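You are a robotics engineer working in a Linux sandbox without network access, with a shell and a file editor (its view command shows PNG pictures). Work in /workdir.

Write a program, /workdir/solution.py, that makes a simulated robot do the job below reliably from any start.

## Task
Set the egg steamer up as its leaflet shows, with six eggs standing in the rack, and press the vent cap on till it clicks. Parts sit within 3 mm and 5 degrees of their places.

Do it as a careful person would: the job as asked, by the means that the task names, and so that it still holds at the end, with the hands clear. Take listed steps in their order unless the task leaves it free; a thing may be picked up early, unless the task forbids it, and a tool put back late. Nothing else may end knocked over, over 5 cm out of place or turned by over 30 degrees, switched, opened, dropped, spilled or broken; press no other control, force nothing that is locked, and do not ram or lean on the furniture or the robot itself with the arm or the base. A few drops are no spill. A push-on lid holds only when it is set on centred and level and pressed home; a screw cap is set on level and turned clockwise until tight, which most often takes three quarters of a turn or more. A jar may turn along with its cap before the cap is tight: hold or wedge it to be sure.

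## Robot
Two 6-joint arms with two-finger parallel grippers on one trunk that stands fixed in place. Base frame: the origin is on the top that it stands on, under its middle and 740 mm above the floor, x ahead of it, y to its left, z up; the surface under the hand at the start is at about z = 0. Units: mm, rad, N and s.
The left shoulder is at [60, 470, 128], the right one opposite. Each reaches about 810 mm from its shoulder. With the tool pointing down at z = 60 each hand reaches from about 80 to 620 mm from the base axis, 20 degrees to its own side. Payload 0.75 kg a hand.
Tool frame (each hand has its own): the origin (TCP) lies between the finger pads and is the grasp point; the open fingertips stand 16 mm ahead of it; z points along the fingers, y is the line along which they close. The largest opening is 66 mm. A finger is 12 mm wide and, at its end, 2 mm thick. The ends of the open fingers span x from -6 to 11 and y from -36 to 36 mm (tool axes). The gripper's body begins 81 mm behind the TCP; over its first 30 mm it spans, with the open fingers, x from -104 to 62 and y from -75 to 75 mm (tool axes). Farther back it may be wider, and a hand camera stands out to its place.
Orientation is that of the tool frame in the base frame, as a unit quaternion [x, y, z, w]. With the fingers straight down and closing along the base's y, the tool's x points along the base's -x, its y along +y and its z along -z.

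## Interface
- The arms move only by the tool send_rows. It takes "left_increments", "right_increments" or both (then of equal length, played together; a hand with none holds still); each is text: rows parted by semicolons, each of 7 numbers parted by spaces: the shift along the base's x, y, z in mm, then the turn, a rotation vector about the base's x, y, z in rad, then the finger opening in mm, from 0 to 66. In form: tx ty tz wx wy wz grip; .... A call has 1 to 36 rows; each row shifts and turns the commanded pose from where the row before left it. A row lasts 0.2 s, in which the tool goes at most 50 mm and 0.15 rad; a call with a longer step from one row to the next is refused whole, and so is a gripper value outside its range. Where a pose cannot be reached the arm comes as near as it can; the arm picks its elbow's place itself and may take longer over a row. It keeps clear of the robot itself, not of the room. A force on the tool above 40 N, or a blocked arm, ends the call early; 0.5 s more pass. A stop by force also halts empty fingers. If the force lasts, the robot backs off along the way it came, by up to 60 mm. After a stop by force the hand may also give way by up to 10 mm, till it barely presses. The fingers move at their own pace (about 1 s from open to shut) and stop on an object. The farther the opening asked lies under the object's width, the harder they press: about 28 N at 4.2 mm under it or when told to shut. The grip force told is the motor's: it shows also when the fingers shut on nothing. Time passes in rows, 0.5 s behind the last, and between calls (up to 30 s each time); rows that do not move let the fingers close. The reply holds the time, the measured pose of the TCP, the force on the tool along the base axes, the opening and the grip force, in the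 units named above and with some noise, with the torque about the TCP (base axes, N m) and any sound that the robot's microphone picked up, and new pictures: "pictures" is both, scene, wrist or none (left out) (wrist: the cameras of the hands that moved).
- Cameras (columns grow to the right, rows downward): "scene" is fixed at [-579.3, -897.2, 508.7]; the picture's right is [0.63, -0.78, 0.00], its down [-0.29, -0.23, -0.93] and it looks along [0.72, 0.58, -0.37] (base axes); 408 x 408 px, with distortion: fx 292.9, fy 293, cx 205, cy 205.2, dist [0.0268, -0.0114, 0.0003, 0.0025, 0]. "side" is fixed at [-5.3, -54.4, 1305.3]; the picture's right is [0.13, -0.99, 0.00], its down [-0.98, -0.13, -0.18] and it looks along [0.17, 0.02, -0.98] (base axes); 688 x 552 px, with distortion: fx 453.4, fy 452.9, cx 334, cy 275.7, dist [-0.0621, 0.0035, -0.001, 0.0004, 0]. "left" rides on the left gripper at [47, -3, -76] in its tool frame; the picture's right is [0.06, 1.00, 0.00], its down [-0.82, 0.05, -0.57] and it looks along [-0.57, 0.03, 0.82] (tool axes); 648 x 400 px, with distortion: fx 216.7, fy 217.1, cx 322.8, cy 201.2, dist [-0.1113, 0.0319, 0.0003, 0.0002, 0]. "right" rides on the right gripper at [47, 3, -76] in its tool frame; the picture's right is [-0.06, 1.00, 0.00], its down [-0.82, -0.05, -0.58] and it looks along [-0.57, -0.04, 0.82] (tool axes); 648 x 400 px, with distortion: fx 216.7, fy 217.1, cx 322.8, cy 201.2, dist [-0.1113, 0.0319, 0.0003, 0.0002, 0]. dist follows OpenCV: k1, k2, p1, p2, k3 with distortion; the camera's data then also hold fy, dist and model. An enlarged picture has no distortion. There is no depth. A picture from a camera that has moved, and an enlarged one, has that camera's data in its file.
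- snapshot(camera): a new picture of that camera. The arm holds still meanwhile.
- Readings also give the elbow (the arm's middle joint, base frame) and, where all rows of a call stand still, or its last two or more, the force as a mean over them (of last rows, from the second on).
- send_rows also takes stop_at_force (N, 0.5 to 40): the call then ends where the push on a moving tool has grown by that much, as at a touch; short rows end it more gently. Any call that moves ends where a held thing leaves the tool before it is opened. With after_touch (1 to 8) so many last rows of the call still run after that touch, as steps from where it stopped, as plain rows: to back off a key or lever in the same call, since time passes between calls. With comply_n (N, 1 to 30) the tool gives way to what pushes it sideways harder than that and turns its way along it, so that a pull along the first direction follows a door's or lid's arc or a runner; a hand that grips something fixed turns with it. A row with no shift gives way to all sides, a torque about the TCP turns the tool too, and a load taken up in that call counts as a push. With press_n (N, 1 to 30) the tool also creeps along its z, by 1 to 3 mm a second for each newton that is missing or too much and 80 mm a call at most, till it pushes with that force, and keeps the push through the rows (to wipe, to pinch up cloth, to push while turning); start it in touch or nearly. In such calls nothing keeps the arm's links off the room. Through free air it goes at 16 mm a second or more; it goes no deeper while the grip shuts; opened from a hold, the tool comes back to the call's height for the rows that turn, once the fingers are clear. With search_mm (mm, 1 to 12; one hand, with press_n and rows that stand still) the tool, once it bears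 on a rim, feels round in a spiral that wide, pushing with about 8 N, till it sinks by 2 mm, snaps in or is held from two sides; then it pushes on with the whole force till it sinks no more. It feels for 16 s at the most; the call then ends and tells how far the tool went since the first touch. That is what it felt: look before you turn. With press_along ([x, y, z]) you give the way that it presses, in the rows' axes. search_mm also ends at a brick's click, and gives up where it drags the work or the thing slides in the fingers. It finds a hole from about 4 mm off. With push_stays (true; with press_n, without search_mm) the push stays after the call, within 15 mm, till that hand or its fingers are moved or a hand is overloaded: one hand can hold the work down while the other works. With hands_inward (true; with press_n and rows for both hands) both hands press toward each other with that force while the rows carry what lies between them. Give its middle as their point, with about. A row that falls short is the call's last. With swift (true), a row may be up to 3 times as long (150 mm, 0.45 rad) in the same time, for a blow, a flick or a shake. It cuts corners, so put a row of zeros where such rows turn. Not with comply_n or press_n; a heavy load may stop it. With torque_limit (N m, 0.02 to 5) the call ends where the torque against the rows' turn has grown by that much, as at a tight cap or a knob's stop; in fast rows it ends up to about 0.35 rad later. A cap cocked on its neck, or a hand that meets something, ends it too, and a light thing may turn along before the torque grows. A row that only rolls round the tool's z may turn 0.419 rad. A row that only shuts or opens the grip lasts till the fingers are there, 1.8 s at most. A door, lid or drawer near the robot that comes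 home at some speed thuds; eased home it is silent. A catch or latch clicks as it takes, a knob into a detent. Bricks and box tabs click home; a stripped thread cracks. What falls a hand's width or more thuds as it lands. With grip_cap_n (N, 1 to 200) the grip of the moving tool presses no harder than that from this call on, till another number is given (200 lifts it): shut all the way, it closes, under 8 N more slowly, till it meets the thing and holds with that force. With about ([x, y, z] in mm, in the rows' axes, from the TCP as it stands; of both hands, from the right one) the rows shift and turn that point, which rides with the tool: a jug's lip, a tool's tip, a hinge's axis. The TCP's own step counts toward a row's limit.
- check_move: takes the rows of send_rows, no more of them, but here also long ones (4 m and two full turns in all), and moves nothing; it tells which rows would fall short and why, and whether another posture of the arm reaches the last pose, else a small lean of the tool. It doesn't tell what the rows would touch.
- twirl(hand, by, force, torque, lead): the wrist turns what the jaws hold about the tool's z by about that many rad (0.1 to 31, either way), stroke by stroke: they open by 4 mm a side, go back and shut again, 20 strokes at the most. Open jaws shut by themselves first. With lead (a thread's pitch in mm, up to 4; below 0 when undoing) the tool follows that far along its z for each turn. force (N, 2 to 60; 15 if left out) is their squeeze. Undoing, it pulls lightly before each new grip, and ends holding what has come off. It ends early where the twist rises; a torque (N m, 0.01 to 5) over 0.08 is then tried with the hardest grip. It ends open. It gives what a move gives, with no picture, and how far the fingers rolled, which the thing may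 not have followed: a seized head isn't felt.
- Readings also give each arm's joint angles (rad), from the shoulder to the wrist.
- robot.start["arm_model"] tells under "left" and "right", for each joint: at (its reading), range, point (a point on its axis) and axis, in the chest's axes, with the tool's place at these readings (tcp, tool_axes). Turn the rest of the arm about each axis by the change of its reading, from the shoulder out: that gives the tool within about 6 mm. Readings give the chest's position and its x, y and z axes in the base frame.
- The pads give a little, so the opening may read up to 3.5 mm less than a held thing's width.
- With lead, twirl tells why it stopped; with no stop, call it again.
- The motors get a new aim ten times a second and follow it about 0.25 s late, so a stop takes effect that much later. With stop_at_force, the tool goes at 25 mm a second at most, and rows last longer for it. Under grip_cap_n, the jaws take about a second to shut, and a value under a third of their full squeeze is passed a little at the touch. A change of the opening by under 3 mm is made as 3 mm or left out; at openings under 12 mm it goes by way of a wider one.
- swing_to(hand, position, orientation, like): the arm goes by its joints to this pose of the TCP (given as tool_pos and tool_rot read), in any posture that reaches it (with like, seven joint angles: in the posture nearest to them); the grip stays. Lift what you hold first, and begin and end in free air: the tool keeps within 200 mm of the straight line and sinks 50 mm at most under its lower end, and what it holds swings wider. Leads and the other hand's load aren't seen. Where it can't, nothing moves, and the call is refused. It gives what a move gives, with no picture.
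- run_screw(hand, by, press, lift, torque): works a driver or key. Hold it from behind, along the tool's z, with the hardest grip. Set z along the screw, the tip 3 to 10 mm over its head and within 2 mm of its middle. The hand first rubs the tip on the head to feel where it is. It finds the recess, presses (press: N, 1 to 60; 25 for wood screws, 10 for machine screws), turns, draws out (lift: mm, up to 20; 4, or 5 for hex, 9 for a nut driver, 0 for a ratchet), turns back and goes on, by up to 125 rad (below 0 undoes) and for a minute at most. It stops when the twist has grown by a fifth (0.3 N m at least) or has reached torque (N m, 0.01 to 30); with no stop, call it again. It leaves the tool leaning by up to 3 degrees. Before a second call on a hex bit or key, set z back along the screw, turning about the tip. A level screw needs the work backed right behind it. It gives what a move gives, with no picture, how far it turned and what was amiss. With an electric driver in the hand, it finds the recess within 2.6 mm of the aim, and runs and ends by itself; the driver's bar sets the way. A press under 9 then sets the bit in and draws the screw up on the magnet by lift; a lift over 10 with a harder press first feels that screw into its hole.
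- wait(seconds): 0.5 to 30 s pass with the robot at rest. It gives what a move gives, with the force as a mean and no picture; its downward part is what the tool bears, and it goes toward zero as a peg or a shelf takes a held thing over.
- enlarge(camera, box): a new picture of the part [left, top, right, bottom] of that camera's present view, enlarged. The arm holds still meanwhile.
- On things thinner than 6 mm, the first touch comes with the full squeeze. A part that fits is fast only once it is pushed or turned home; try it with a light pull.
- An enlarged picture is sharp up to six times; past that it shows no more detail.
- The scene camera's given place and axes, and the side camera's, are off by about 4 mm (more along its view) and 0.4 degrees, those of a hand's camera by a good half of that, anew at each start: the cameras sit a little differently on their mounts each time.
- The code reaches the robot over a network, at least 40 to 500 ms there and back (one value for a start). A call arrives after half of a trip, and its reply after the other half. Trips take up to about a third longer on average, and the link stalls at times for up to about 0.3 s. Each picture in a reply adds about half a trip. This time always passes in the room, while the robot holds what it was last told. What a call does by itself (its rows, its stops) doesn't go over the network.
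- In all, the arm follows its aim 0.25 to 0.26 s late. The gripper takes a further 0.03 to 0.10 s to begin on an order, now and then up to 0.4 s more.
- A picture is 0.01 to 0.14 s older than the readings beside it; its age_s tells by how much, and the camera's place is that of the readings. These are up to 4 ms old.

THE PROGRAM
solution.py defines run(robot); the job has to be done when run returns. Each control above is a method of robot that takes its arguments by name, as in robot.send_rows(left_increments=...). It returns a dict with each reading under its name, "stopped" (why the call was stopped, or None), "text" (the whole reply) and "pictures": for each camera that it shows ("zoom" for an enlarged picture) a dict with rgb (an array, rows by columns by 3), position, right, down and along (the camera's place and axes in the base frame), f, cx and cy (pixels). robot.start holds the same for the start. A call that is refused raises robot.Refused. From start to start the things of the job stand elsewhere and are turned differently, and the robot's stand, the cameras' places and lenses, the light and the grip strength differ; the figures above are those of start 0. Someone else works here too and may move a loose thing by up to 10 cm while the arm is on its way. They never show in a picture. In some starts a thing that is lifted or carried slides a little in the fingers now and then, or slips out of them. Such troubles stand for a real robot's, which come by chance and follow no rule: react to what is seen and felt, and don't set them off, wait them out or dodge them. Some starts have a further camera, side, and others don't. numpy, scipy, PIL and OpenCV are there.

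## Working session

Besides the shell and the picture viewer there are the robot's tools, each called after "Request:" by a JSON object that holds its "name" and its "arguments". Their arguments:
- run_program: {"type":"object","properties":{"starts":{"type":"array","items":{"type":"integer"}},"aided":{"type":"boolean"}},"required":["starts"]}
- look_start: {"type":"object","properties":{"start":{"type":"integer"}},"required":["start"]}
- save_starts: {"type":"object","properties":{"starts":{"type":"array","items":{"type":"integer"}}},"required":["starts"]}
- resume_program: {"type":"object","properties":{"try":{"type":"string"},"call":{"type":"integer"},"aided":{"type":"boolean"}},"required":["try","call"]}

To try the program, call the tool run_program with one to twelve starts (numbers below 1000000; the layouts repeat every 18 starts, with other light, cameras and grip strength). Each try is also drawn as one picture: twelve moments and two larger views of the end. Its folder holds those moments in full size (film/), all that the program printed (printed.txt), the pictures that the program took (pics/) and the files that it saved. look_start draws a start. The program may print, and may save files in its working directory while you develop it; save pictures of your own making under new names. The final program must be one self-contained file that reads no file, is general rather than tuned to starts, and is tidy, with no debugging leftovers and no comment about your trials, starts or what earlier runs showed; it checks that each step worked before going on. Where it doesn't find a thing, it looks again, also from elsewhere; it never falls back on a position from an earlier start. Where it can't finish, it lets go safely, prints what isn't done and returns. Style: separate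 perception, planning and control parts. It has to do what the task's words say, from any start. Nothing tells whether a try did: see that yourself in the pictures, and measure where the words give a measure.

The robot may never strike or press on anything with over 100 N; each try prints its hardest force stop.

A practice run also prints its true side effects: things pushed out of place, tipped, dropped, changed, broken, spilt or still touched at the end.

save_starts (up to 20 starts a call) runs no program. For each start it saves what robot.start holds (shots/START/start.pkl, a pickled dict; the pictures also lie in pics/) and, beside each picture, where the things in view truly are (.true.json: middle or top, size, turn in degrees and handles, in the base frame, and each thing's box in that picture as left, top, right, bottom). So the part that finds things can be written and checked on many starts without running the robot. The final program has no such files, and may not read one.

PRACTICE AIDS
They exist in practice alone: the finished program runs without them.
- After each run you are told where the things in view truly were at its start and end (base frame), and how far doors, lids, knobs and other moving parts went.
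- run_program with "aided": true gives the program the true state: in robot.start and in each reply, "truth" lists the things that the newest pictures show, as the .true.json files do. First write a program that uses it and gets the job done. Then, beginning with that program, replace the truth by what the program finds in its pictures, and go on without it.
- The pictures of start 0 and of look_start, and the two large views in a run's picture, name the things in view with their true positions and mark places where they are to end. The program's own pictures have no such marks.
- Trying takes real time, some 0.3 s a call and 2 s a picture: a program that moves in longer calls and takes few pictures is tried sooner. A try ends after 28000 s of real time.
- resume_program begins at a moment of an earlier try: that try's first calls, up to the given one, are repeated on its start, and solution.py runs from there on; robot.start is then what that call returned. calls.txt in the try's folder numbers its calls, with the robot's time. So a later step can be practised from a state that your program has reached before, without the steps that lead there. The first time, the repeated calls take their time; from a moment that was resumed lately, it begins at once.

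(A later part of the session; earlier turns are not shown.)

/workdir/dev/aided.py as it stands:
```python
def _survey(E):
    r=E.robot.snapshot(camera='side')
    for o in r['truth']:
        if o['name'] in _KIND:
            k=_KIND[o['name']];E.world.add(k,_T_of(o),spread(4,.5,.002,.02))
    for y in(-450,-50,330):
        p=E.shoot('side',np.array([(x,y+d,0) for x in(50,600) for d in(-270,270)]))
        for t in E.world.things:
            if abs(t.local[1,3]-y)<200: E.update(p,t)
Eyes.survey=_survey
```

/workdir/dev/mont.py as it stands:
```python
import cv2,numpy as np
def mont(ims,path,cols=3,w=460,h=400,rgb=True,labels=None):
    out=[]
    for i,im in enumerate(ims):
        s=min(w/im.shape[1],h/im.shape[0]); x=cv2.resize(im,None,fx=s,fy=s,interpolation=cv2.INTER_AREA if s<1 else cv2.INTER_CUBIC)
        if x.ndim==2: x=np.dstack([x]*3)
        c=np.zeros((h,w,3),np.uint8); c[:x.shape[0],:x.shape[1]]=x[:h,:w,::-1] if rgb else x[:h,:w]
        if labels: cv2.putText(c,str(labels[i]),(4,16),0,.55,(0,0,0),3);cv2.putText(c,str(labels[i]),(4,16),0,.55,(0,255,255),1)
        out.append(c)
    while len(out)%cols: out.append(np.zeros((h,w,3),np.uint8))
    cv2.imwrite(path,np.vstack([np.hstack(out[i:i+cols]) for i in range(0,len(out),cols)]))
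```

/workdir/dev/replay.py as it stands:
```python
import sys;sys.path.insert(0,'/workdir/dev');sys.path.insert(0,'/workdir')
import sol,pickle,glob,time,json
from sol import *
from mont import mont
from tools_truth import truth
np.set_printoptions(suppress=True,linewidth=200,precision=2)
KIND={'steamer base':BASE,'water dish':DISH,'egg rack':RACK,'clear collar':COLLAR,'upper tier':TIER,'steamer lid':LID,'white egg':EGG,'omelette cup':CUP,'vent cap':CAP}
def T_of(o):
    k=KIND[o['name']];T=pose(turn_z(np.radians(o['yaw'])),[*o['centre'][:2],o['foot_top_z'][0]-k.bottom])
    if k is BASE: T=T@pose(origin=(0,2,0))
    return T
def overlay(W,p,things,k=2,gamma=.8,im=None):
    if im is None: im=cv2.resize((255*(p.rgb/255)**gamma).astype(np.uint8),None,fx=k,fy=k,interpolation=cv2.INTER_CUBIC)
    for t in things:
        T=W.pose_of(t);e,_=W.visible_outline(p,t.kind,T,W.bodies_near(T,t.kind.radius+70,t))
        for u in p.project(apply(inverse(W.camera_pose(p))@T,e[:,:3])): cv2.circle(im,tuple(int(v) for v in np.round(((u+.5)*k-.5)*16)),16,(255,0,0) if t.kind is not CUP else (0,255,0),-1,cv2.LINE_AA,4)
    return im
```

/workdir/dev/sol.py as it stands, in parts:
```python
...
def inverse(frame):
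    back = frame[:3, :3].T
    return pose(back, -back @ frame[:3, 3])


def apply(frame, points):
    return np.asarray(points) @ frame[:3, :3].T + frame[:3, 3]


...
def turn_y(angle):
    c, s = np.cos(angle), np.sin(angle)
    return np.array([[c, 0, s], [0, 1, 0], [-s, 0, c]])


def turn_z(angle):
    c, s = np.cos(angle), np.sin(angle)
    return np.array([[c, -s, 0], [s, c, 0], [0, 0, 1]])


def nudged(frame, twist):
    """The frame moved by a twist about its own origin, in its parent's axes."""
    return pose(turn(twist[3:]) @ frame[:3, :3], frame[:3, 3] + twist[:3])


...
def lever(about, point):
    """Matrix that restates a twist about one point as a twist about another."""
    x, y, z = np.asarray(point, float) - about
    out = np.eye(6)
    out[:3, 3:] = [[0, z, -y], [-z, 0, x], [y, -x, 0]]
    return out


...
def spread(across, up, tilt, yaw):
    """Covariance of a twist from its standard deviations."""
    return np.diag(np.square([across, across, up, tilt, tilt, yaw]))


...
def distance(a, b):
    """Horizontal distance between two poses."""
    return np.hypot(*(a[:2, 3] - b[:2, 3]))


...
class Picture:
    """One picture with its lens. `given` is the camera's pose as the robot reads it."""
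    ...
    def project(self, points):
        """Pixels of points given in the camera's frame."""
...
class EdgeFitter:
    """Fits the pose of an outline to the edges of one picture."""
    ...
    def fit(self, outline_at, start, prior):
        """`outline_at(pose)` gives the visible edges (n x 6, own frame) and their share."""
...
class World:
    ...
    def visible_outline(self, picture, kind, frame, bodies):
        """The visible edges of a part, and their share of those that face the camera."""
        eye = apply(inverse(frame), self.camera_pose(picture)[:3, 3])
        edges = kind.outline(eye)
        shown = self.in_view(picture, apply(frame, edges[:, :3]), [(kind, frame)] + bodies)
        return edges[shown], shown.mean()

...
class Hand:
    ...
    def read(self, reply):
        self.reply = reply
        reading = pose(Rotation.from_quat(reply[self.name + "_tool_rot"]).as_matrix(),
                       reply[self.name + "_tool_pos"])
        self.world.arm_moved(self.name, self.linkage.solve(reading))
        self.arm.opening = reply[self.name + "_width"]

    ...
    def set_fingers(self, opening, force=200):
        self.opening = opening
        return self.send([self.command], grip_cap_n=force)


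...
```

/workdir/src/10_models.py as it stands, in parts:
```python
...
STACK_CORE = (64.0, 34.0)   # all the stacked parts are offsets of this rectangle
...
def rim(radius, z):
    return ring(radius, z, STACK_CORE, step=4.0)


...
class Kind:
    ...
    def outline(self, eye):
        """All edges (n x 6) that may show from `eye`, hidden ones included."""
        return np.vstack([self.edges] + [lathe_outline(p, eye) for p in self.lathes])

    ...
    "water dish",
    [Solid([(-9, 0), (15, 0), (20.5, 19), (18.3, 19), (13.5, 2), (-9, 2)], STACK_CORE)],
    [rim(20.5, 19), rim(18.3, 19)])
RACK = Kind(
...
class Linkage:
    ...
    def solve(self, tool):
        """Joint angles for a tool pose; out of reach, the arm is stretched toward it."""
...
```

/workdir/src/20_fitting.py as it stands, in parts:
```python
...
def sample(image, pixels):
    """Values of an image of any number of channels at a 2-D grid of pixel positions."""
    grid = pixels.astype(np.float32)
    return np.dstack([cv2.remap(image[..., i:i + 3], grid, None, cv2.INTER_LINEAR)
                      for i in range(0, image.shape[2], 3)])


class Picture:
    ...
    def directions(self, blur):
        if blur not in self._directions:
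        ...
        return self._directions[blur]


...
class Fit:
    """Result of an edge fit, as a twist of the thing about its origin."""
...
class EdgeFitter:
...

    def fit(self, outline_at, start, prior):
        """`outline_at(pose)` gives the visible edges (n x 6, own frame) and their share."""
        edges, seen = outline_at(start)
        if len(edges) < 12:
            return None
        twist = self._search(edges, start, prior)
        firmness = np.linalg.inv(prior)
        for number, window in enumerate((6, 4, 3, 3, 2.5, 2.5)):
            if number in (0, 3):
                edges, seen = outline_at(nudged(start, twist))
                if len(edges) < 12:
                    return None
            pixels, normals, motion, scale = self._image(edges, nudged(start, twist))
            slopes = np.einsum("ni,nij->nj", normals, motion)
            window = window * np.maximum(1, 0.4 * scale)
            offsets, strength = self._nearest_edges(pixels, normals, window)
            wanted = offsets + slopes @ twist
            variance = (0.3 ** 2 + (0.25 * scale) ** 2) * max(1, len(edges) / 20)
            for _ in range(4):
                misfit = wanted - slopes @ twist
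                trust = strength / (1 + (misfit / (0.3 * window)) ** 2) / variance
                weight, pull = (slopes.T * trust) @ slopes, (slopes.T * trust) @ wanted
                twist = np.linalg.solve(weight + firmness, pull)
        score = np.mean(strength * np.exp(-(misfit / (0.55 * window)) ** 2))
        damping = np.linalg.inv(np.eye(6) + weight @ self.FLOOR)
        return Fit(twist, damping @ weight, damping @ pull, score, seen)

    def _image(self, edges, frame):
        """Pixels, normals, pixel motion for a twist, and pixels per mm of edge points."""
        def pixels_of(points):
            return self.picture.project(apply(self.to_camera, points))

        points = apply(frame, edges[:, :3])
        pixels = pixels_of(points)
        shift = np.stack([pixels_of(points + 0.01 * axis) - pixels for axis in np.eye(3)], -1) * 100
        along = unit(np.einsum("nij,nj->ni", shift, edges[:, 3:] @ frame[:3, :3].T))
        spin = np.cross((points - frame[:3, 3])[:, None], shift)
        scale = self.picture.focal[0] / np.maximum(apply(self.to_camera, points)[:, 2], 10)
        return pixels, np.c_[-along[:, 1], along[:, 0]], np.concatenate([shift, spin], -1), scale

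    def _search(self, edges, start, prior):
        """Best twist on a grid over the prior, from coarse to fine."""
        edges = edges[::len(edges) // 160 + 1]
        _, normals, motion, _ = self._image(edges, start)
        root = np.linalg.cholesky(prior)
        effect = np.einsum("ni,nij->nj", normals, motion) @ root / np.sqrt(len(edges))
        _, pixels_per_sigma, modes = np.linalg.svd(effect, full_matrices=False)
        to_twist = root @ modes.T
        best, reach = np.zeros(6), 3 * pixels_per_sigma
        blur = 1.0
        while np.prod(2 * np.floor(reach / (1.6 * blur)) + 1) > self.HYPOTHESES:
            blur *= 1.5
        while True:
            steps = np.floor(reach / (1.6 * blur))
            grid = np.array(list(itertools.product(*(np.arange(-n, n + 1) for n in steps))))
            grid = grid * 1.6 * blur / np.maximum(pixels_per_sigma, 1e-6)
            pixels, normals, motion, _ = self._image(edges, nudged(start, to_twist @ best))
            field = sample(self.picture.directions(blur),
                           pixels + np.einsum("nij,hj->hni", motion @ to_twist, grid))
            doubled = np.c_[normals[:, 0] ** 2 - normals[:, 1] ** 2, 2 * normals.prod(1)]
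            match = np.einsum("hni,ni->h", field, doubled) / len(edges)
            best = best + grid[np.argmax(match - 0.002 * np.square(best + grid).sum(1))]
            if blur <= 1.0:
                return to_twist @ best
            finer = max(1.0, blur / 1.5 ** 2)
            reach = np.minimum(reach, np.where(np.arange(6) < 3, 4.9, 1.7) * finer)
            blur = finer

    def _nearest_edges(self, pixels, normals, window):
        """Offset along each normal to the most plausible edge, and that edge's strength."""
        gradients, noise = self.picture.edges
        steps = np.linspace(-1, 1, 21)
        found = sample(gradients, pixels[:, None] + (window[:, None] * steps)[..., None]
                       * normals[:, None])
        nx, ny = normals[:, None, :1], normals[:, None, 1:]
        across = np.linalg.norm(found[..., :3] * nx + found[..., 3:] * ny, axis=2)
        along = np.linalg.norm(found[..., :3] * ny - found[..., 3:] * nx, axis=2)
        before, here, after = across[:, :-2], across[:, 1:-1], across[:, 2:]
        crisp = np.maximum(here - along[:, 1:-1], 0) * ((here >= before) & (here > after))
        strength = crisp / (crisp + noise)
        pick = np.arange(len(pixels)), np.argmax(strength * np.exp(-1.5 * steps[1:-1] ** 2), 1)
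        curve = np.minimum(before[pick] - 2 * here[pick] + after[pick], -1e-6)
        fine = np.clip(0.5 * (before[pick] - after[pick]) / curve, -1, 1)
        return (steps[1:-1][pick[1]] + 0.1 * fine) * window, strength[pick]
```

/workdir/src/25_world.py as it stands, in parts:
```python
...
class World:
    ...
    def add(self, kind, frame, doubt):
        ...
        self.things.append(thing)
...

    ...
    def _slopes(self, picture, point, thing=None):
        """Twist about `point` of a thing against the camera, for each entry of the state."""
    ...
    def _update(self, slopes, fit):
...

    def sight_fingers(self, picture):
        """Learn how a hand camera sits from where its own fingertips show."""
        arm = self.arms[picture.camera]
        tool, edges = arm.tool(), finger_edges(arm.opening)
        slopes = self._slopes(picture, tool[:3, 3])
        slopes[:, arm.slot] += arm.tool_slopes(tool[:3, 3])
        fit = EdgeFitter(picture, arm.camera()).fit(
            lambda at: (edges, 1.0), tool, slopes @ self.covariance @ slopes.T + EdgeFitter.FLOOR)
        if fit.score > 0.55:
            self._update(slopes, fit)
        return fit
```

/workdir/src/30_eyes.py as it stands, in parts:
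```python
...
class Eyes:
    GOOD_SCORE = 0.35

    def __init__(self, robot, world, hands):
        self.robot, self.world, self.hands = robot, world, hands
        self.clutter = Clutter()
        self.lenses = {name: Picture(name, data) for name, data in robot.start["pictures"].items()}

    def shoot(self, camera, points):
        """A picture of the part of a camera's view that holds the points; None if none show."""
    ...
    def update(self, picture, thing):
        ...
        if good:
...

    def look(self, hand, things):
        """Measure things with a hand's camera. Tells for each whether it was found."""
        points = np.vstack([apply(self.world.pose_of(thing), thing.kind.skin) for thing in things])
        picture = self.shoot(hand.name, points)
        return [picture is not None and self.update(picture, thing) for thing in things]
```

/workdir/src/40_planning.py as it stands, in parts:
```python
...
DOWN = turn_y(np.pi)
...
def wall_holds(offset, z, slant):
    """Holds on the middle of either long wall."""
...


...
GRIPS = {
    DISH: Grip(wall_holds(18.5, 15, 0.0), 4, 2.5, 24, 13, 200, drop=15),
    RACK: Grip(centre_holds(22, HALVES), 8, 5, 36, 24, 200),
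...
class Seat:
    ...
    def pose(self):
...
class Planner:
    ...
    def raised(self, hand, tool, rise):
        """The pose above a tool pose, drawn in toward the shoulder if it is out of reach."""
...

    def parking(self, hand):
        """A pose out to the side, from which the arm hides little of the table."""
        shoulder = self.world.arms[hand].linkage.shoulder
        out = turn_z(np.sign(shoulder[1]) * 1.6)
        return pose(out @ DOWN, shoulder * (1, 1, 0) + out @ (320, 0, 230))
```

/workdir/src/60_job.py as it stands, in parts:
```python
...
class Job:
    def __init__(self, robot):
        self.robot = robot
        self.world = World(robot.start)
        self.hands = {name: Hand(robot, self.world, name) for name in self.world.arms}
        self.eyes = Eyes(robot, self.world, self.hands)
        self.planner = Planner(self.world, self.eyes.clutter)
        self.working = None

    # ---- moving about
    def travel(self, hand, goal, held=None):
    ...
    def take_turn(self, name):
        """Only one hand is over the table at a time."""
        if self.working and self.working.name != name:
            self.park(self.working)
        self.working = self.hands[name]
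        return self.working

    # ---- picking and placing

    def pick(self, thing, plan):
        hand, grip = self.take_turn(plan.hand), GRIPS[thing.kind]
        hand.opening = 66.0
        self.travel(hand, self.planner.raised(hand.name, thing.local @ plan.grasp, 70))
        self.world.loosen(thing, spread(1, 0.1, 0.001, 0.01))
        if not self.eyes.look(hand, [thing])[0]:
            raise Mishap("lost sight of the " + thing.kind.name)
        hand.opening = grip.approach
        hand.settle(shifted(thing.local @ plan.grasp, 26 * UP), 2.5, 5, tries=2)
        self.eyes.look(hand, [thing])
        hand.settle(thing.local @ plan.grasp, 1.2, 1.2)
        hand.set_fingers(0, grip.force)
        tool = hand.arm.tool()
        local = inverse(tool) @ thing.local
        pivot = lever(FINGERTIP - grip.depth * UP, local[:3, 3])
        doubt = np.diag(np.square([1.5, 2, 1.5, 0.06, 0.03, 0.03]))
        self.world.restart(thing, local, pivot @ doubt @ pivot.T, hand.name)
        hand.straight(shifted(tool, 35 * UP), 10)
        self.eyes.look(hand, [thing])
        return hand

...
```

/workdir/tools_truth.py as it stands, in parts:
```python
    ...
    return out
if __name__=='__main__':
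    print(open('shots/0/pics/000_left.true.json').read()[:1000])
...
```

```bash
cd /workdir; cat > dev/show.py <<'E'
"""show.py run n1 n2 ... : overlays of logged fits (red = fitted, blue = prior if -p)"""
import sys;sys.path.insert(0,'/workdir/dev')
from replay import *
KN={k.name:k for k in KIND.values()}
class Fake(World):
    def __init__(s,l):
        s.l=l;s.things=[]
        class A:
            opening=l['opening']
            def camera(a): return l['camT']
            def tool(a): return l['tool']
        s.arms={l['cam']:A()} if l['tool'] is not None else {}
    def camera_pose(s,p): return s.l['camT']
def pic(l):
    d=dict(l['pic']);d['rgb']=cv2.imdecode(d['rgb'],1);return Picture(l['cam'],d)
def edges(l,p,T):
    return Fake(l).visible_outline(p,KN[l['kind']],T,[(KN[k],B) for k,B in l['bodies']])
def refit(l,p=None):
    p=p or pic(l);return EdgeFitter(p,l['camT']).fit(lambda at:edges(l,p,at),l['T0'],l['S']+EdgeFitter.FLOOR)
def draw(im,l,p,T,col,k=2):
    e,_=edges(l,p,T)
    for u in p.project(apply(inverse(l['camT'])@T,e[:,:3])): cv2.circle(im,tuple(int(v) for v in np.round(((u+.5)*k-.5)*16)),20,col,-1,cv2.LINE_AA,4)
def load(run):
    d=sorted(glob.glob(f'/workdir/runs/{run}*'))[0];return pickle.load(open(d+'/fits.pkl','rb'))
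if __name__=='__main__':
    L=load(sys.argv[1]);ims=[];lab=[]
    for n in [int(a) for a in sys.argv[2:] if a[0]!='-']:
        ls=[l for l in L if l['n']==n];p=pic(ls[0]);im=cv2.resize((255*(p.rgb/255)**.85).astype(np.uint8),None,fx=2,fy=2,interpolation=cv2.INTER_CUBIC);t='#%d '%n
        for l,c in zip(ls,[(255,0,0),(0,200,0),(255,0,255),(0,200,200)]*9):
            if '-p' in sys.argv: draw(im,l,p,l['T0'],(0,0,255))
            if '-r' in sys.argv:
                f=refit(l,p);l['T']=f and nudged(l['T0'],f.twist);l['score']=f and f.score
            if l['T'] is not None:
                if '-n' not in sys.argv: draw(im,l,p,l['T'],c)
                t+='%s %.2f '%(l['kind'],l['score'])
        ims.append(im);lab.append(t)
    c=2 if len(ims)<=6 else 3
    mont(ims,'/workdir/tmp/m0.png',c,1900//c,int(1900//c*.62),labels=lab)
E
python3 dev/show.py 010 3 4
```

```text
(no output)
```

View /workdir/tmp/m0.png

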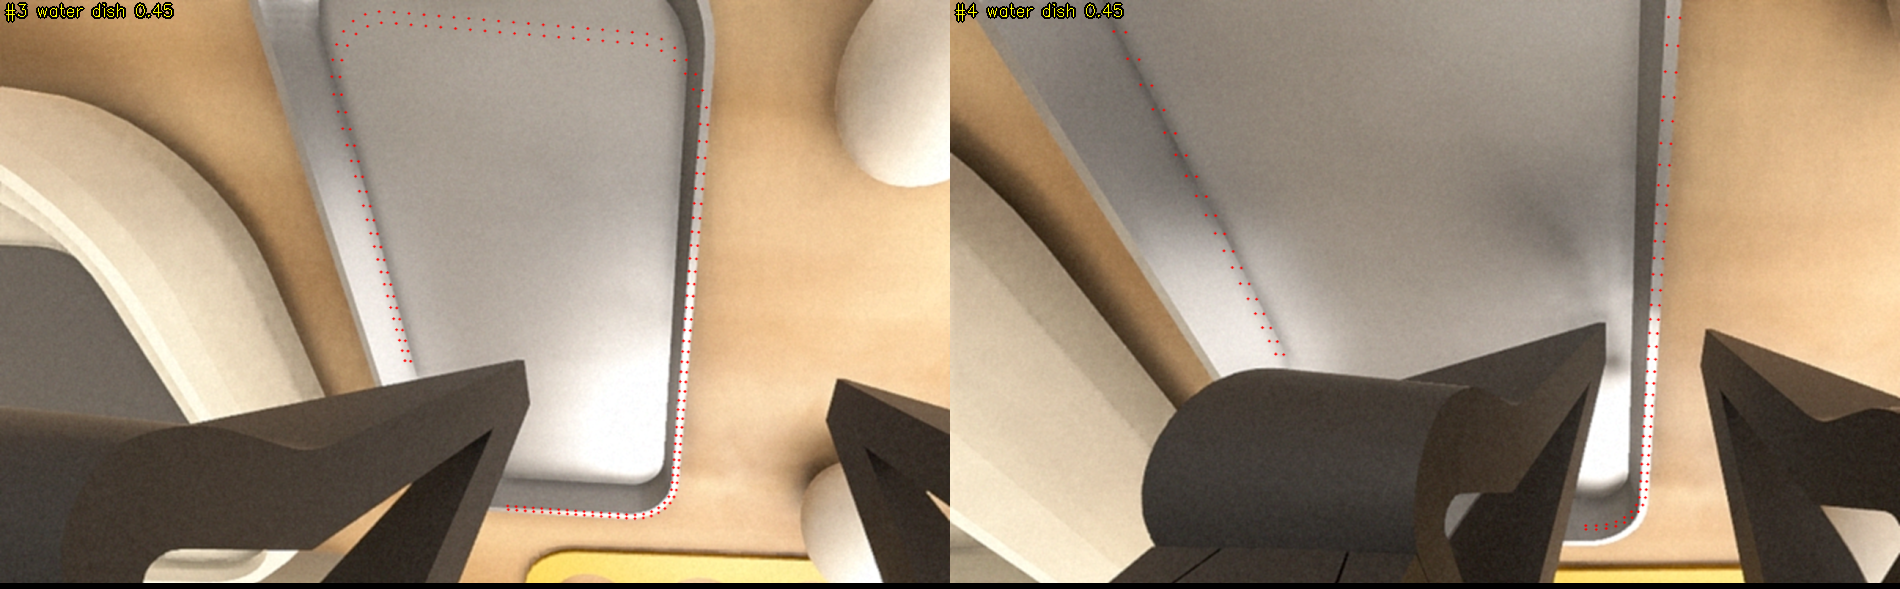

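```bash
cd /workdir; python3 - <<'E'
import sys;sys.path.insert(0,'dev')
from mont import *
ims=[cv2.imread(f'tmp/c_{n}.png')[...,::-1] for n in('water dish','steamer base','egg rack','clear collar','upper tier','steamer lid')]
print([i.shape for i in ims]);mont(ims,'tmp/m0.png',3,620,620,labels=['dish','base','rack','collar','tier','lid'])
E
cat tmp/t4.py | head -50
```

```text
[(288, 348, 3), (672, 348, 3), (468, 348, 3), (780, 348, 3), (480, 348, 3), (804, 348, 3)]
import sys;sys.path.insert(0,'dev')
from fit0 import *;from mont import *
def build(rings): 
    return cat(*[rrect(*g[1:5]) if g[0]=='r' else cat(*[circ(g[1],g[2],c) for c in g[3]]) for g in rings])
name=sys.argv[1]
V,Ts,rings=pickle.load(open(f'tmp/{name}.pkl','rb'))
if len(sys.argv)>2 and sys.argv[2]: rings=eval(sys.argv[2])
cams=[Cam(l['zoom']) for l in V]
# params free: all except first ring's z (and first ring's a,b if pinned)
pin=len(sys.argv)>3
for it in range(4):
    M=build(rings)
    for i,(l,c) in enumerate(zip(V,cams)):
        cand=[refine(c,Ts[i],M,(4,3,2,2))]
        if it<2: cand+=[refine(c,coarse(c,inv(c.T)@T_of(l['o']),M,50),M),refine(c,Ts[i],M,(16,12,8,6,4,3,2,2))]
        Ts[i]=max(cand,key=lambda T:score(c,T,M,1.))
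    for k,g in enumerate(rings):
        for j in ([1,2,3,4] if g[0]=='r' else [1,2]):
            if k==0 and (j==4 or (pin and j<3)): continue
            best=None
            for d in np.arange(-3,3.01,.25)*(1 if it<2 else .4):
                h=list(g);h[j]+=d;m=build([h]);s=np.mean([score(c,T,m,1.) for c,T in zip(cams,Ts)])
                if best is None or s>best[0]: best=(s,h[j])
            g[j]=round(float(best[1]),2)
    print([g[:5] if g[0]=='r' else g[:3] for g in rings])
M=build(rings)
for l,c,T in zip(V,cams,Ts):
    print(l['cam'],round(score(c,T,M,1.),2),np.round((c.T@T)[:3,3]-T_of(l['o'])[:3,3],1),np.round(np.degrees(lg((c.T@T)[:3,:3]@T_of(l['o'])[:3,:3].T)),1))
pickle.dump((V,Ts,rings),open(f'tmp/{name}.pkl','wb'))
g=rings[0];H=V[0]['o']['size'][2]
ds=np.arange(-24,5,.25);zs=np.arange(-2,min(H,62)+3,.25)
good=[(c,T) for c,T in zip(cams,Ts) if score(c,T,M,1.)>.45]
P0,Tn=rrect(*g[1:4],0,6);N=np.c_[Tn[:,1],-Tn[:,0],Tn[:,2]]
S=np.zeros((len(zs),len(ds)))
for c,T in good:
    for a,z in enumerate(zs):
        P=P0[None]+ds[:,None,None]*N[None]+[0,0,z];Pc,uv,n=pn(c,T,P,Tn[None]);r=resp(c,uv,n,.8);S[a]+=(r/(r+2)).mean(1)
S/=len(good);im=cv2.applyColorMap(np.uint8(np.clip((S-S.min())/(S.max()-S.min()),0,1)*255),cv2.COLORMAP_TURBO)[::-1]
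im=cv2.resize(im,None,fx=3,fy=3,interpolation=cv2.INTER_NEAREST)
for z in range(0,int(zs[-1]),5): y=int((zs[-1]-z)*12+1);cv2.line(im,(0,y),(8,y),(255,255,255));cv2.putText(im,str(z),(10,y+4),0,.4,(255,255,255))
for a in range(int(g[1]-23),int(g[1]+5)):
    x=int((a-g[1]+24)*12+1);cv2.line(im,(x,0),(x,4 if a%5 else 10),(255,255,255))
    if a%5==0: cv2.putText(im,str(a),(x-10,22),0,.4,(255,255,255))
cv2.imwrite(f'tmp/c_{name}.png',im)
from scipy.ndimage import maximum_filter
pk=np.argwhere((S==maximum_filter(S,7)));pk=sorted(pk,key=lambda p:-S[tuple(p)])[:10]
print([(round(g[1]+ds[j],2),zs[i].item(),round(S[i,j].item(),2)) for i,j in pk])
```

View /workdir/tmp/m0.png

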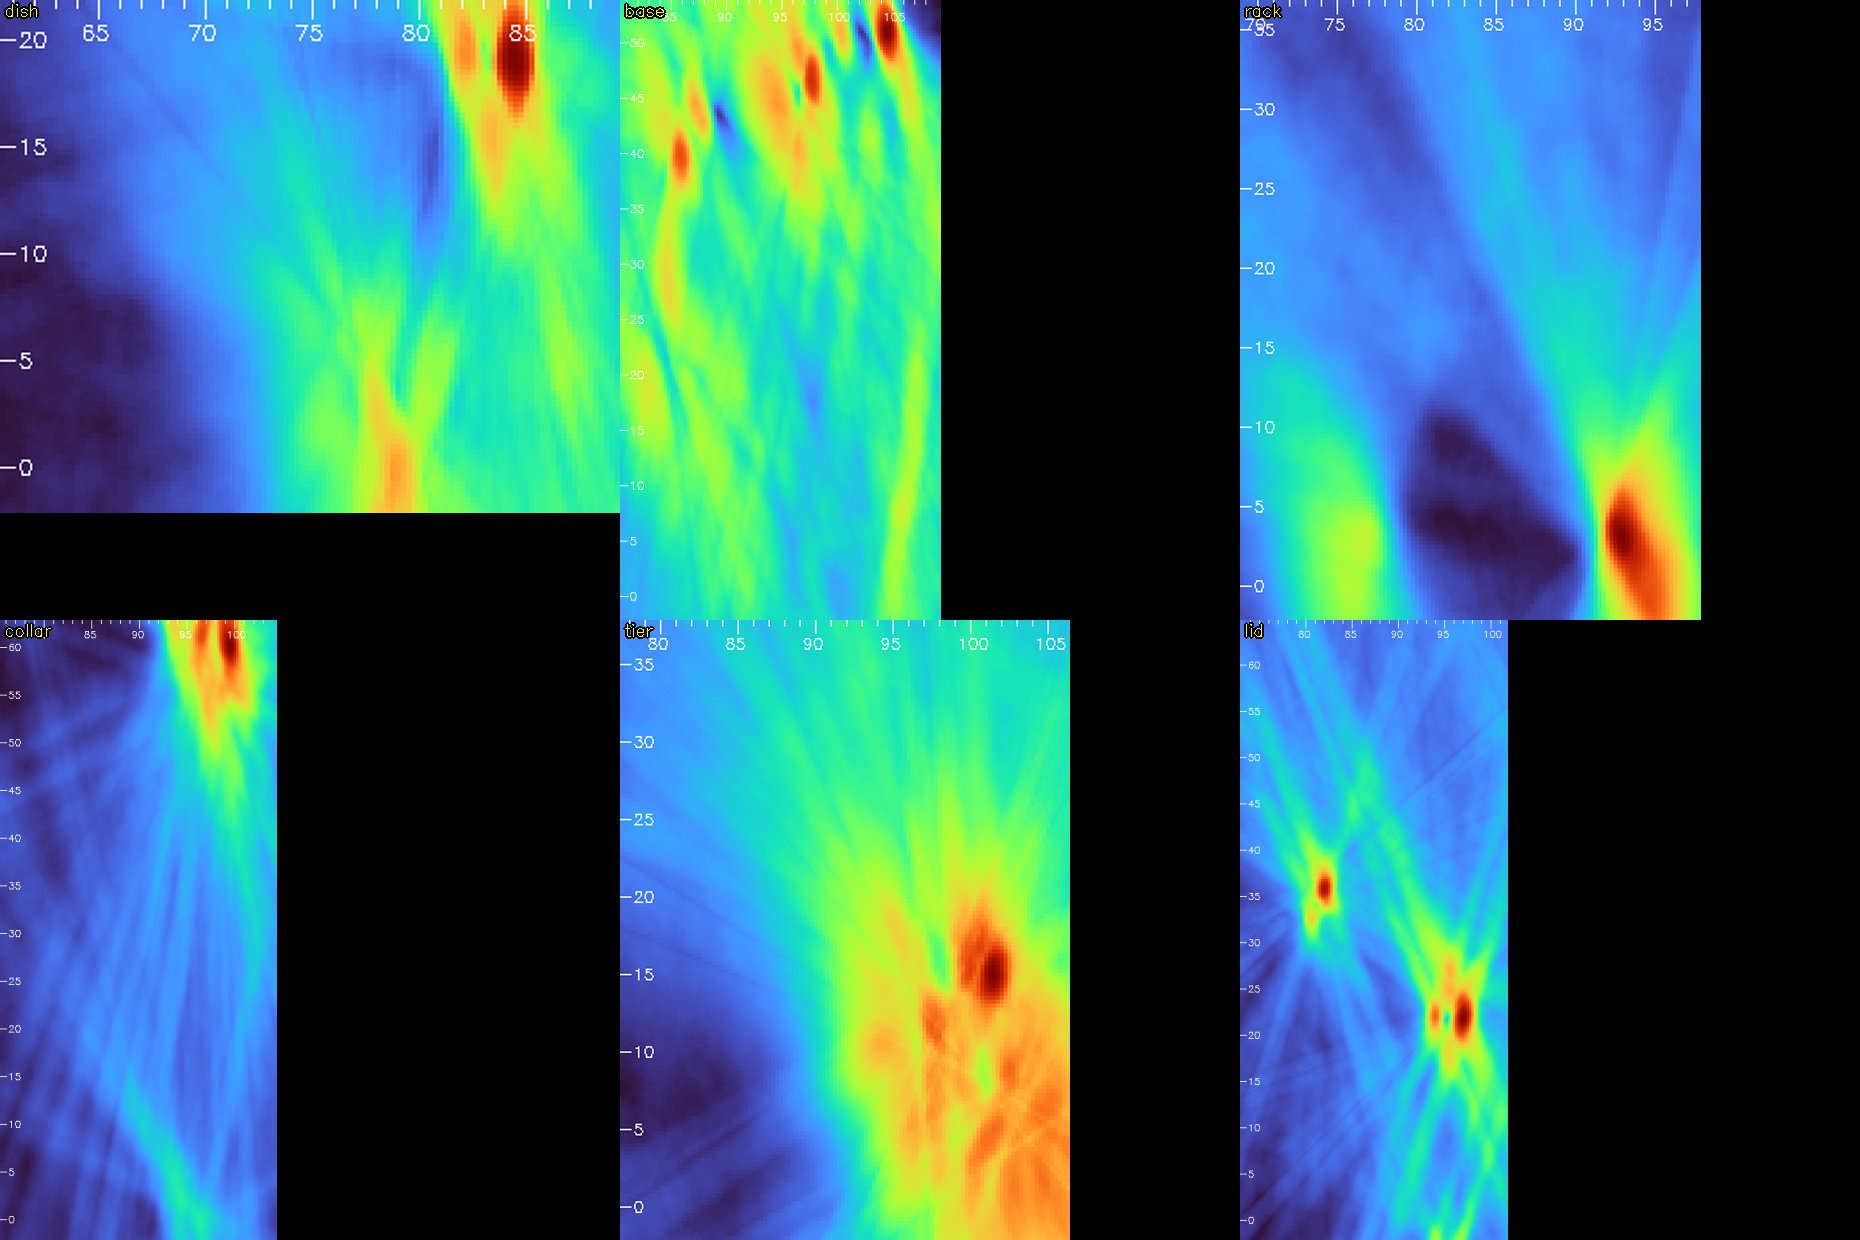

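```bash
cd /workdir; python3 - <<'E'
s=open('src/20_fitting.py').read()
a=s.index('    def fit(self');b=s.index('    def _image')
s=s[:a]+'''    def fit(self, outline_at, start, prior):
        """`outline_at(pose)` gives the visible edges (n x 6, own frame) and their share."""
        edges, _ = outline_at(start)
        if len(edges) < 12:
            return None
        firmness = np.linalg.inv(prior)
        fits = [self._refine(outline_at, start, firmness, guess)
                for guess in self._search(edges[::len(edges) // 160 + 1], start, prior)]
        return max(filter(None, fits), default=None,
                   key=lambda fit: fit.score - 0.002 * fit.twist @ firmness @ fit.twist)

    def _refine(self, outline_at, start, firmness, twist):
        """Robust least squares on the distances to the nearest edges."""
        for number, window in enumerate((6, 4, 3, 3, 2.5, 2.5)):
            if number in (0, 3):
                edges, seen = outline_at(nudged(start, twist))
                if len(edges) < 12:
                    return None
            pixels, normals, motion, scale = self._image(edges, nudged(start, twist))
            slopes = np.einsum("ni,nij->nj", normals, motion)
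            window = window * np.maximum(1, 0.4 * scale)
            offsets, strength = self._nearest_edges(pixels, normals, window)
            wanted = offsets + slopes @ twist
            variance = (0.3 ** 2 + (0.25 * scale) ** 2) * max(1, len(edges) / 20)
            for _ in range(4):
                misfit = wanted - slopes @ twist
                trust = strength / (1 + (misfit / (0.3 * window)) ** 2) / variance
                weight, pull = (slopes.T * trust) @ slopes, (slopes.T * trust) @ wanted
                twist = np.linalg.solve(weight + firmness, pull)
        score = np.mean(strength * np.exp(-(misfit / (0.55 * window)) ** 2))
        damping = np.linalg.inv(np.eye(6) + weight @ self.FLOOR)
        return Fit(twist, damping @ weight, damping @ pull, score, seen)

'''+s[b:]
a=s.index('    def _search');b=s.index('    def _nearest_edges')
s=s[:a]+'''    def _search(self, edges, start, prior):
        """A few promising twists from grids over the prior, from coarse to fine."""
        _, normals, motion, _ = self._image(edges, start)
        root = np.linalg.cholesky(prior)
        effect = np.einsum("ni,nij->nj", normals, motion) @ root / np.sqrt(len(edges))
        _, pixels_per_sigma, modes = np.linalg.svd(effect, full_matrices=False)
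        pixels_per_sigma = np.maximum(pixels_per_sigma, 1e-6)
        to_twist = root @ modes.T / pixels_per_sigma     # from a shift of the outline in pixels

        def ranked(middle, reach, blur):
            steps = np.floor(reach / (1.6 * blur))
            grid = 1.6 * blur * np.array(
                list(itertools.product(*(np.arange(-n, n + 1) for n in steps))))
            pixels, normals, motion, _ = self._image(edges, nudged(start, to_twist @ middle))
            moved = (grid @ (motion @ to_twist).reshape(-1, 6).T).reshape(len(grid), -1, 2)
            field = sample(self.picture.directions(blur), pixels + moved)
            doubled = np.c_[normals[:, 0] ** 2 - normals[:, 1] ** 2, 2 * normals.prod(1)]
            match = field.reshape(len(grid), -1) @ doubled.ravel() / len(edges)
            unlikely = np.square((middle + grid) / pixels_per_sigma).sum(1)
            return middle + grid[np.argsort(0.004 / blur * unlikely - match)]

        reach, coarsest = 3 * pixels_per_sigma, 1.0
        while np.prod(2 * np.floor(reach / (1.6 * coarsest)) + 1) > self.HYPOTHESES:
            coarsest *= 1.5
        guesses, rest = [], ranked(np.zeros(6), reach, coarsest)
        while len(rest) and len(guesses) < (5 if coarsest > 2 else 2):
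            best, blur = rest[0], coarsest
            rest = rest[np.abs(rest - best).max(1) > 3.3 * coarsest]
            while blur > 1.0:
                blur = max(1.0, blur / 1.5 ** 2)
                near = np.where(np.arange(6) < 3, 4.9, 1.7) * blur
                best = ranked(best, np.minimum(reach, near), blur)[0]
            guesses.append(to_twist @ best)
        return guesses

'''+s[b:]
s=s.replace("strength = crisp / (crisp + noise)","strength = crisp ** 2 / (crisp ** 2 + noise ** 2)")
s=s.replace("np.argmax(strength * np.exp(-1.5 * steps[1:-1] ** 2), 1)","np.argmax(appeal, 1)")
s=s.replace("        pick = np.arange(len(pixels))","        appeal = crisp / (crisp + noise) * np.exp(-1.5 * steps[1:-1] ** 2)\n        pick = np.arange(len(pixels))")
open('src/20_fitting.py','w').write(s)

s=open('src/25_world.py').read()
s=s.replace('''    def sight_fingers(self''','''    def sight_landmarks(self, picture, things):
        """Learn where a camera is from several things at once, taken as one rigid outline."""
        camera = self.camera_pose(picture)
        edges = []
        for thing in things:
            local, _ = self.visible_outline(picture, thing.kind, thing.local, [])
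            edges.append(np.c_[apply(thing.local, local[:, :3]), local[:, 3:] @ thing.local[:3, :3].T])
        edges = np.vstack(edges)
        if not len(edges):
            return None
        middle = edges[:, :3].mean(0)
        edges[:, :3] -= middle
        slopes = self._slopes(picture, middle)
        nearest = min(things, key=lambda thing: distance(thing.local, pose(origin=middle)))
        slopes[:, nearest.slot] = lever(nearest.local[:3, 3], middle)
        fit = EdgeFitter(picture, camera).fit(
            lambda at: (edges, 1.0), pose(origin=middle),
            slopes @ self.covariance @ slopes.T + EdgeFitter.FLOOR)
        if fit and fit.score > 0.4:
            damping = np.linalg.inv(np.eye(6) + fit.weight @ spread(1.5, 1.5, 0.006, 0.006))
            self._update(slopes, Fit(fit.twist, damping @ fit.weight, damping @ fit.pull, 0, 0))
        return fit

    def sight_fingers(self''')
open('src/25_world.py','w').write(s)

s=open('src/10_models.py').read()
s=s.replace("(18.3, 19), (13.5, 2), (-9, 2)], STACK_CORE)],\n    [rim(20.5, 19), rim(18.3, 19)])","(18.3, 19), (14.2, 2), (-9, 2)], STACK_CORE)],\n    [rim(20.5, 19), rim(18.3, 19), rim(14.2, 2)])").replace("(15, 0), (20.5, 19)","(16, 0), (20.5, 19)")
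open('src/10_models.py','w').write(s)

s=open('src/40_planning.py').read()
s=s.replace("wall_holds(18.5, 15, 0.0)","wall_holds(18.5, 15, 0.24)")
s=s.replace('''    def parking(self''','''    def viewpoint(self, hand, point, height, yaw=0.0, tilt=0.0):
        """A tool pose from which the hand's camera has a point in clear view."""
        shoulder = self.world.arms[hand].linkage.shoulder
        x, y = point[:2] - shoulder[:2]
        rotation = turn_z(np.arctan2(y, x) + yaw) @ turn_y(-tilt) @ DOWN
        sight = rotation @ (-0.15, 0, 1)
        eye = point - sight * (height - point[2]) / -sight[2]
        return self.raised(hand, pose(rotation, eye - rotation @ (47, 0, -76)), 0)

    def parking(self''')
open('src/40_planning.py','w').write(s)

s=open('src/60_job.py').read()
s=s.replace('''        self.working = self.hands[name]
        return self.working
''','''        self.working = self.hands[name]
        if name not in self.calibrated:
            self.calibrate(self.working)
            self.calibrated.add(name)
        return self.working

    def calibrate(self, hand):
        """Learn an arm's errors by looking at the large parts from several postures."""
        side = np.sign(hand.linkage.shoulder[1])
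        large = [thing for thing in self.world.things if thing.kind.radius > 60]
        middle = np.mean([thing.local[:3, 3] for thing in large], 0) + (0, 130 * side, 0)
        for height, yaw, tilt in ((340, 0.0, 0.35), (300, 1.1 * side, 0.1), (290, -0.9 * side, 0.2)):
            self.travel(hand, self.planner.viewpoint(hand.name, middle, height, yaw, tilt))
            self.eyes.take_bearings(hand, large)
''')
s=s.replace("        self.working = None\n","        self.working, self.calibrated = None, set()\n")
s=s.replace("        hand.opening = grip.approach\n","        hand.set_fingers(grip.approach)\n")
open('src/60_job.py','w').write(s)

s=open('src/30_eyes.py').read()
s=s.replace("GOOD_SCORE = 0.35","GOOD_SCORE = 0.45")
s=s.replace('''    def look(self''','''    def take_bearings(self, hand, things):
        """Place a hand's camera, however wrongly it is read, by things of known pose."""
        picture = self.shoot(hand.name, np.vstack([apply(t.local, t.kind.skin) for t in things]))
        self.world.sight_fingers(picture)
        fit = self.world.sight_landmarks(picture, things)
        print("      bearings", fit.score, fit.twist[:3], np.degrees(fit.twist[3:]))
        for thing in things:
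            if self.world.visible_outline(picture, thing.kind, thing.local, [])[1] > 0.5:
                self.update(picture, thing)

    def look(self''')
open('src/30_eyes.py','w').write(s)
E
./build.sh dev/hook.py dev/aided.py; python3 tmp/r1.py 005_start1 1 | cut -c1-120; python3 dev/show.py 010 3 4 -r
```

```text
left 0.9252285584824373
right 0.9241780606523025
steamer base  side  sc 0.79 seen 1.00 tw [ 9.48 -2.01  1.97] [-0.12 -0.17  0.01] err [ 2.81 -0.34  0.  ] [-0.01  0.01  0
water dish    side  sc 0.81 seen 0.91 tw [-1.55 -2.79 -1.63] [-0.12 -0.07  0.26] err [ 2.34  2.1  -0.01] [-0.   -0.02  0
egg rack      side  sc 0.87 seen 0.98 tw [ 9.81  2.85 -0.83] [-0.02  0.1   0.45] err [ 0.72  1.55 -0.02] [0.   0.04 0.01
clear collar  side  sc 0.76 seen 1.00 tw [-0.85 -1.13  1.32] [-0.16 -0.14 -0.53] err [0.22 3.   0.03] [-0.02 -0.05 -0.16
upper tier    side  sc 0.84 seen 1.00 tw [-1.63  1.7   0.11] [ 0.   -0.02 -0.62] err [1.43 1.76 0.01] [ 0.   -0.01 -0.35
omelette cup  side  sc 0.90 seen 1.00 tw [3.74 3.34 0.21] [-0.03 -0.03  0.06] err [-0.19  2.35  0.01] [-0.01 -0.01  0.41
steamer lid   side  sc 0.71 seen 0.95 tw [ 2.23  2.22 -0.17] [ 0.11  0.04 -1.72] err [ 0.02  1.54 -0.01] [0.04 0.01 0.03
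white egg     side  sc 0.98 seen 1.00 tw [-3.43 -1.84  0.18] [0.01 0.02 0.04] err [1.29 0.62 0.  ] [0.   0.   2.25] 0.19
vent cap      side  sc 0.63 seen 0.82 tw [-7.12 -0.75 -0.19] [ 0.01 -0.   -0.09] err [-0.33  3.43 -0.01] [-0.   -0.    0
steamer base  left  sc 0.76 seen 0.95 tw [ 1.15 -3.99  1.48] [-0.42 -0.57  1.64] err [0.8  0.87 0.  ] [ 0.01 -0.    0.27
steamer base  left  sc 0.69 seen 1.00 tw [-1.01 -1.45  0.1 ] [ 0.05 -0.22 -0.32] err [ 0.67  0.7  -0.  ] [0.   0.01 0.29
steamer base  left  sc 0.68 seen 0.96 tw [-0.73 -0.27 -0.21] [-0.08  0.08 -0.06] err [ 0.68  0.58 -0.  ] [-0.01  0.01  0
water dish    left  sc 0.78 seen 1.00 tw [-0.56  0.1  -0.04] [0.02 0.03 0.06] err [-0.13  1.12 -0.01] [ 0.01 -0.02  0.29
water dish    left  sc 0.65 seen 0.89 tw [-0.28  1.51 -0.14] [ 0.22 -0.16  0.06] err [-0.84  1.39 -0.02] [ 0.01 -0.04  0
water dish    left  sc 0.63 seen 1.00 tw [-0.13 -0.06 -0.42] [ 0.05 -0.04 -0.04] err [-0.78  1.22 -0.03] [ 0.01 -0.05  0
egg rack      left  sc 0.91 seen 1.00 tw [-0.26  1.   -1.15] [0.09 0.13 0.01] err [-0.89  1.68 -0.07] [0.01 0.05 0.16] 0
egg rack      left  sc 0.90 seen 0.96 tw [ 0.38  0.11 -0.12] [0.04 0.02 0.04] err [-0.83  1.73 -0.08] [0.02 0.06 0.17] 0
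egg rack      left  sc 0.92 seen 0.97 tw [ 0.12  0.1  -0.5 ] [ 0.08 -0.06 -0.  ] err [-0.81  1.68 -0.1 ] [0.02 0.05 0.17
white egg     left  sc 0.98 seen 1.00 tw [1.43 1.63 0.31] [ 0.01 -0.03  0.01] err [-2.54  2.67  0.01] [-0.    0.   -0.76
white egg     left  sc 0.95 seen 1.00 tw [0.06 0.21 0.44] [ 0.03 -0.04  0.01] err [-2.58  2.72  0.02] [ 0.    0.01 -0.76
white egg     left  sc 0.98 seen 1.00 tw [ 0.29 -0.17 -0.11] [-0.04 -0.03  0.  ] err [-2.45  2.68  0.02] [-0.    0.01 -0
steamer base  right sc 0.78 seen 0.98 tw [-1.13 10.78  0.99] [ 1.3  -0.43  0.82] err [-0.22  0.41  0.04] [-0.    0.02  0
steamer base  right sc 0.63 seen 1.00 tw [-0.82 -1.95 -0.87] [-0.11 -0.26  0.05] err [-0.6   0.33  0.04] [-0.01  0.02  0
steamer base  right sc 0.72 seen 1.00 tw [-1.14 -1.66 -0.22] [-0.04  0.1   0.17] err [-0.91  0.26  0.03] [0.   0.02 0.26
steamer lid   right sc 0.63 seen 0.94 tw [ 1.56 -2.54 -0.56] [-0.14 -0.15 -0.2 ] err [-1.85  0.65 -0.05] [0.04 0.02 0.02
upper tier    right sc 0.78 seen 1.00 tw [-0.95 -0.37 -0.13] [-0.24  0.11 -0.04] err [-1.4   0.21  0.01] [-0.05 -0.01 -0
upper tier    right sc 0.79 seen 0.99 tw [0.76 0.04 1.63] [-0.02 -0.28 -0.1 ] err [-1.56  0.15  0.02] [-0.07 -0.02 -0.45
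upper tier    right sc 0.77 seen 1.00 tw [-1.44 -0.52  0.58] [-0.11  0.25  0.08] err [-1.68  0.2   0.03] [-0.08 -0.   -0
clear collar  right sc 0.73 seen 0.99 tw [ 0.68 -0.06 -0.79] [ 0.11 -0.07 -0.17] err [-2.37  1.34 -0.02] [-0.02 -0.05 -0
clear collar  right sc 0.60 seen 1.00 tw [-1.33 -1.96 -1.75] [-0.39  0.35 -0.03] err [-2.4   1.28 -0.06] [-0.03 -0.02 -0
clear collar  right sc 0.66 seen 1.00 tw [ 0.88 -0.98 -0.02] [-0.   -0.05  0.04] err [-2.37  1.07 -0.07] [-0.01 -0.02 -0
omelette cup  right sc 0.89 seen 1.00 tw [-1.29  2.14 -0.3 ] [0.03 0.05 0.01] err [-2.45 -1.51 -0.01] [-0.   0.  -0.3] 0
omelette cup  right sc 0.87 seen 1.00 tw [-0.02  0.06  0.19] [-0.    0.01  0.  ] err [-2.48 -1.47 -0.  ] [-0.    0.01 -0
omelette cup  right sc 0.92 seen 1.00 tw [ 0.35 -0.21 -0.27] [-0.02 -0.03 -0.  ] err [-2.35 -1.52 -0.01] [-0.    0.01 -0
vent cap      right sc 0.76 seen 0.76 tw [ 1.53 -2.52 -0.65] [-0.25 -0.22  0.04] err [-4.04  1.35 -0.12] [-0.01 -0.01  0
vent cap      right sc 0.61 seen 0.80 tw [ 0.02 -0.93 -1.01] [-0.09  0.12 -0.06] err [-3.92  1.12 -0.2 ] [-0.01  0.    0
vent cap      right sc 0.59 seen 0.80 tw [ 0.14 -0.55 -1.18] [-0.02 -0.01 -0.01] err [-3.89  0.98 -0.29] [-0.    0.    0
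left [ 0.35 -0.09  0.43 -0.95  0.11  1.67  0.05  0.08  0.09] [0.63 0.21 0.64] [ 0.03 -0.25  0.01] [ 0.85  0.36 -1.92]
right [-0.25 -0.1   0.32  0.14  1.07  0.83  0.15 -0.05  0.15] [1.47 0.54 0.5 ] [ 0.1  -0.03 -0.  ] [ 2.62 -0.09  0.8 ]
```

Request:
{"name": "run_program", "arguments": {"starts": [3], "aided": true}}

```text
start 3: the program ran to its end; ended at 15 s after 6 calls; force stops 0; side effects: none; picture: runs/011_start3/film.png
truly, at the start (base frame, mm): steamer base middle [283.0, 0.0, 26.0], turned -90.0 degrees; water dish middle [260.0, 190.0, 10.0], turned 178.0 degrees; egg rack middle [446.0, 257.0, 17.0], turned -91.0 degrees; clear collar middle [248.0, -240.0, 30.0], turned 74.0 degrees; upper tier middle [434.0, -246.0, 18.0], turned -89.0 degrees; omelette cup middle [107.0, -337.0, 13.0], turned 95.0 degrees; omelette cup middle [313.0, -444.0, 13.0], turned 70.0 degrees; steamer lid middle [455.0, 0.0, 32.0], turned -90.0 degrees; white egg middle [295.0, 464.0, 36.0], turned 2.0 degrees; white egg middle [354.0, 466.0, 36.0], turned 2.0 degrees; white egg middle [529.0, 426.0, 28.0], turned -26.0 degrees; white egg middle [279.0, 294.0, 28.0], turned 87.0 degrees; white egg middle [105.0, 274.0, 28.0], turned -37.0 degrees; white egg middle [201.0, 298.0, 28.0], turned -159.0 degrees; vent cap middle [300.0, -523.0, 8.0], turned -33.0 degrees; steamer leaflet middle [639.0, 0.0, 133.0], turned -90.0 degrees
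truly, at the end (base frame, mm): steamer base middle [283.0, 0.0, 26.0], turned -90.0 degrees; water dish middle [260.0, 190.0, 10.0], turned 178.0 degrees; egg rack middle [446.0, 257.0, 17.0], turned -91.0 degrees; clear collar middle [248.0, -240.0, 30.0], turned 74.0 degrees; upper tier middle [434.0, -246.0, 18.0], turned -89.0 degrees; omelette cup middle [107.0, -337.0, 13.0], turned 95.0 degrees; omelette cup middle [313.0, -444.0, 13.0], turned 70.0 degrees; steamer lid middle [455.0, 0.0, 32.0], turned -90.0 degrees; white egg middle [295.0, 464.0, 36.0], turned 2.0 degrees; white egg middle [354.0, 466.0, 36.0], turned 2.0 degrees; white egg middle [529.0, 426.0, 28.0], turned -26.0 degrees; white egg middle [279.0, 294.0, 28.0], turned 87.0 degrees; white egg middle [105.0, 274.0, 28.0], turned -37.0 degrees; white egg middle [201.0, 298.0, 28.0], turned -159.0 degrees; vent cap middle [300.0, -523.0, 8.0], turned -33.0 degrees; whipper bowl middle [280.0, 695.0, 38.0], turned -90.0 degrees
      #0 side omelette cup sc 0.79 seen 1.00 [ 1.1 -3.6  3.8] [-0.1 -0.   0. ]
      #0 side omelette cup sc 0.82 seen 1.00 [-0.3 -0.1  2.2] [-0. -0. -0.]
      #0 side vent cap sc 0.76 seen 0.81 [ 0.4 -1.2 -4.2] [-0. -0.  0.]
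      #1 side steamer base sc 0.70 seen 1.00 [ 1.  -0.8 -1.4] [-0.1  0.1 -0. ]
      #1 side clear collar sc 0.91 seen 1.00 [ 0.3 -0.   1.5] [-0.1 -0.1 -0.2]
      #1 side upper tier sc 0.80 seen 1.00 [ 0.9 -1.2 -0.1] [ 0.  -0.1 -0.4]
      #1 side lid sc 0.63 seen 0.95 [-0.2 -0.1  0.4] [ 0. -0. -0.]
      #2 side water dish sc 0.74 seen 1.00 [-0.2 -0.4  0.2] [ 0.  -0.   0.1]
      #2 side egg rack sc 0.77 seen 0.98 [ 0.4 -0.4 -1.4] [-0.1  0.1  0.3]
      #2 side egg sc 0.95 seen 1.00 [ 0.   0.2 -0.5] [ 0. -0. -0.]
      #2 side egg sc 0.91 seen 1.00 [ 0.2  0.6 -0.5] [ 0. -0. -0.]
      #2 side egg sc 0.83 seen 1.00 [ 1.  -0.  -0.5] [-0. -0. -0.]
      #2 side egg sc 0.79 seen 1.00 [ 0.6 -0.3 -0.2] [-0. -0. -0.]
      #2 side egg sc 0.91 seen 1.00 [-0.   0.2 -0.2] [ 0. -0. -0.]
      #2 side egg sc 0.84 seen 1.00 [-0.5  0.4 -0.1] [ 0. -0.  0.]
Traceback (most recent call last):
  File "solution.py", line 1410, in run
    try: _run(robot)
         ~~~~^^^^^^^
  File "solution.py", line 1373, in run
    Job(robot).work()
    ~~~~~~~~~~~~~~~^^
  File "solution.py", line 1361, in work
    self.install(DISH, base)
    ~~~~~~~~~~~~^^^^^^^^^^^^
  File "solution.py", line 1347, in install
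    print(kind.name, plan.hand, round(plan.cost, 1), round(self.robot_time()))
                     ^^^^^^^^^
AttributeError: 'NoneType' object has no attribute 'hand'
cpu 3
```

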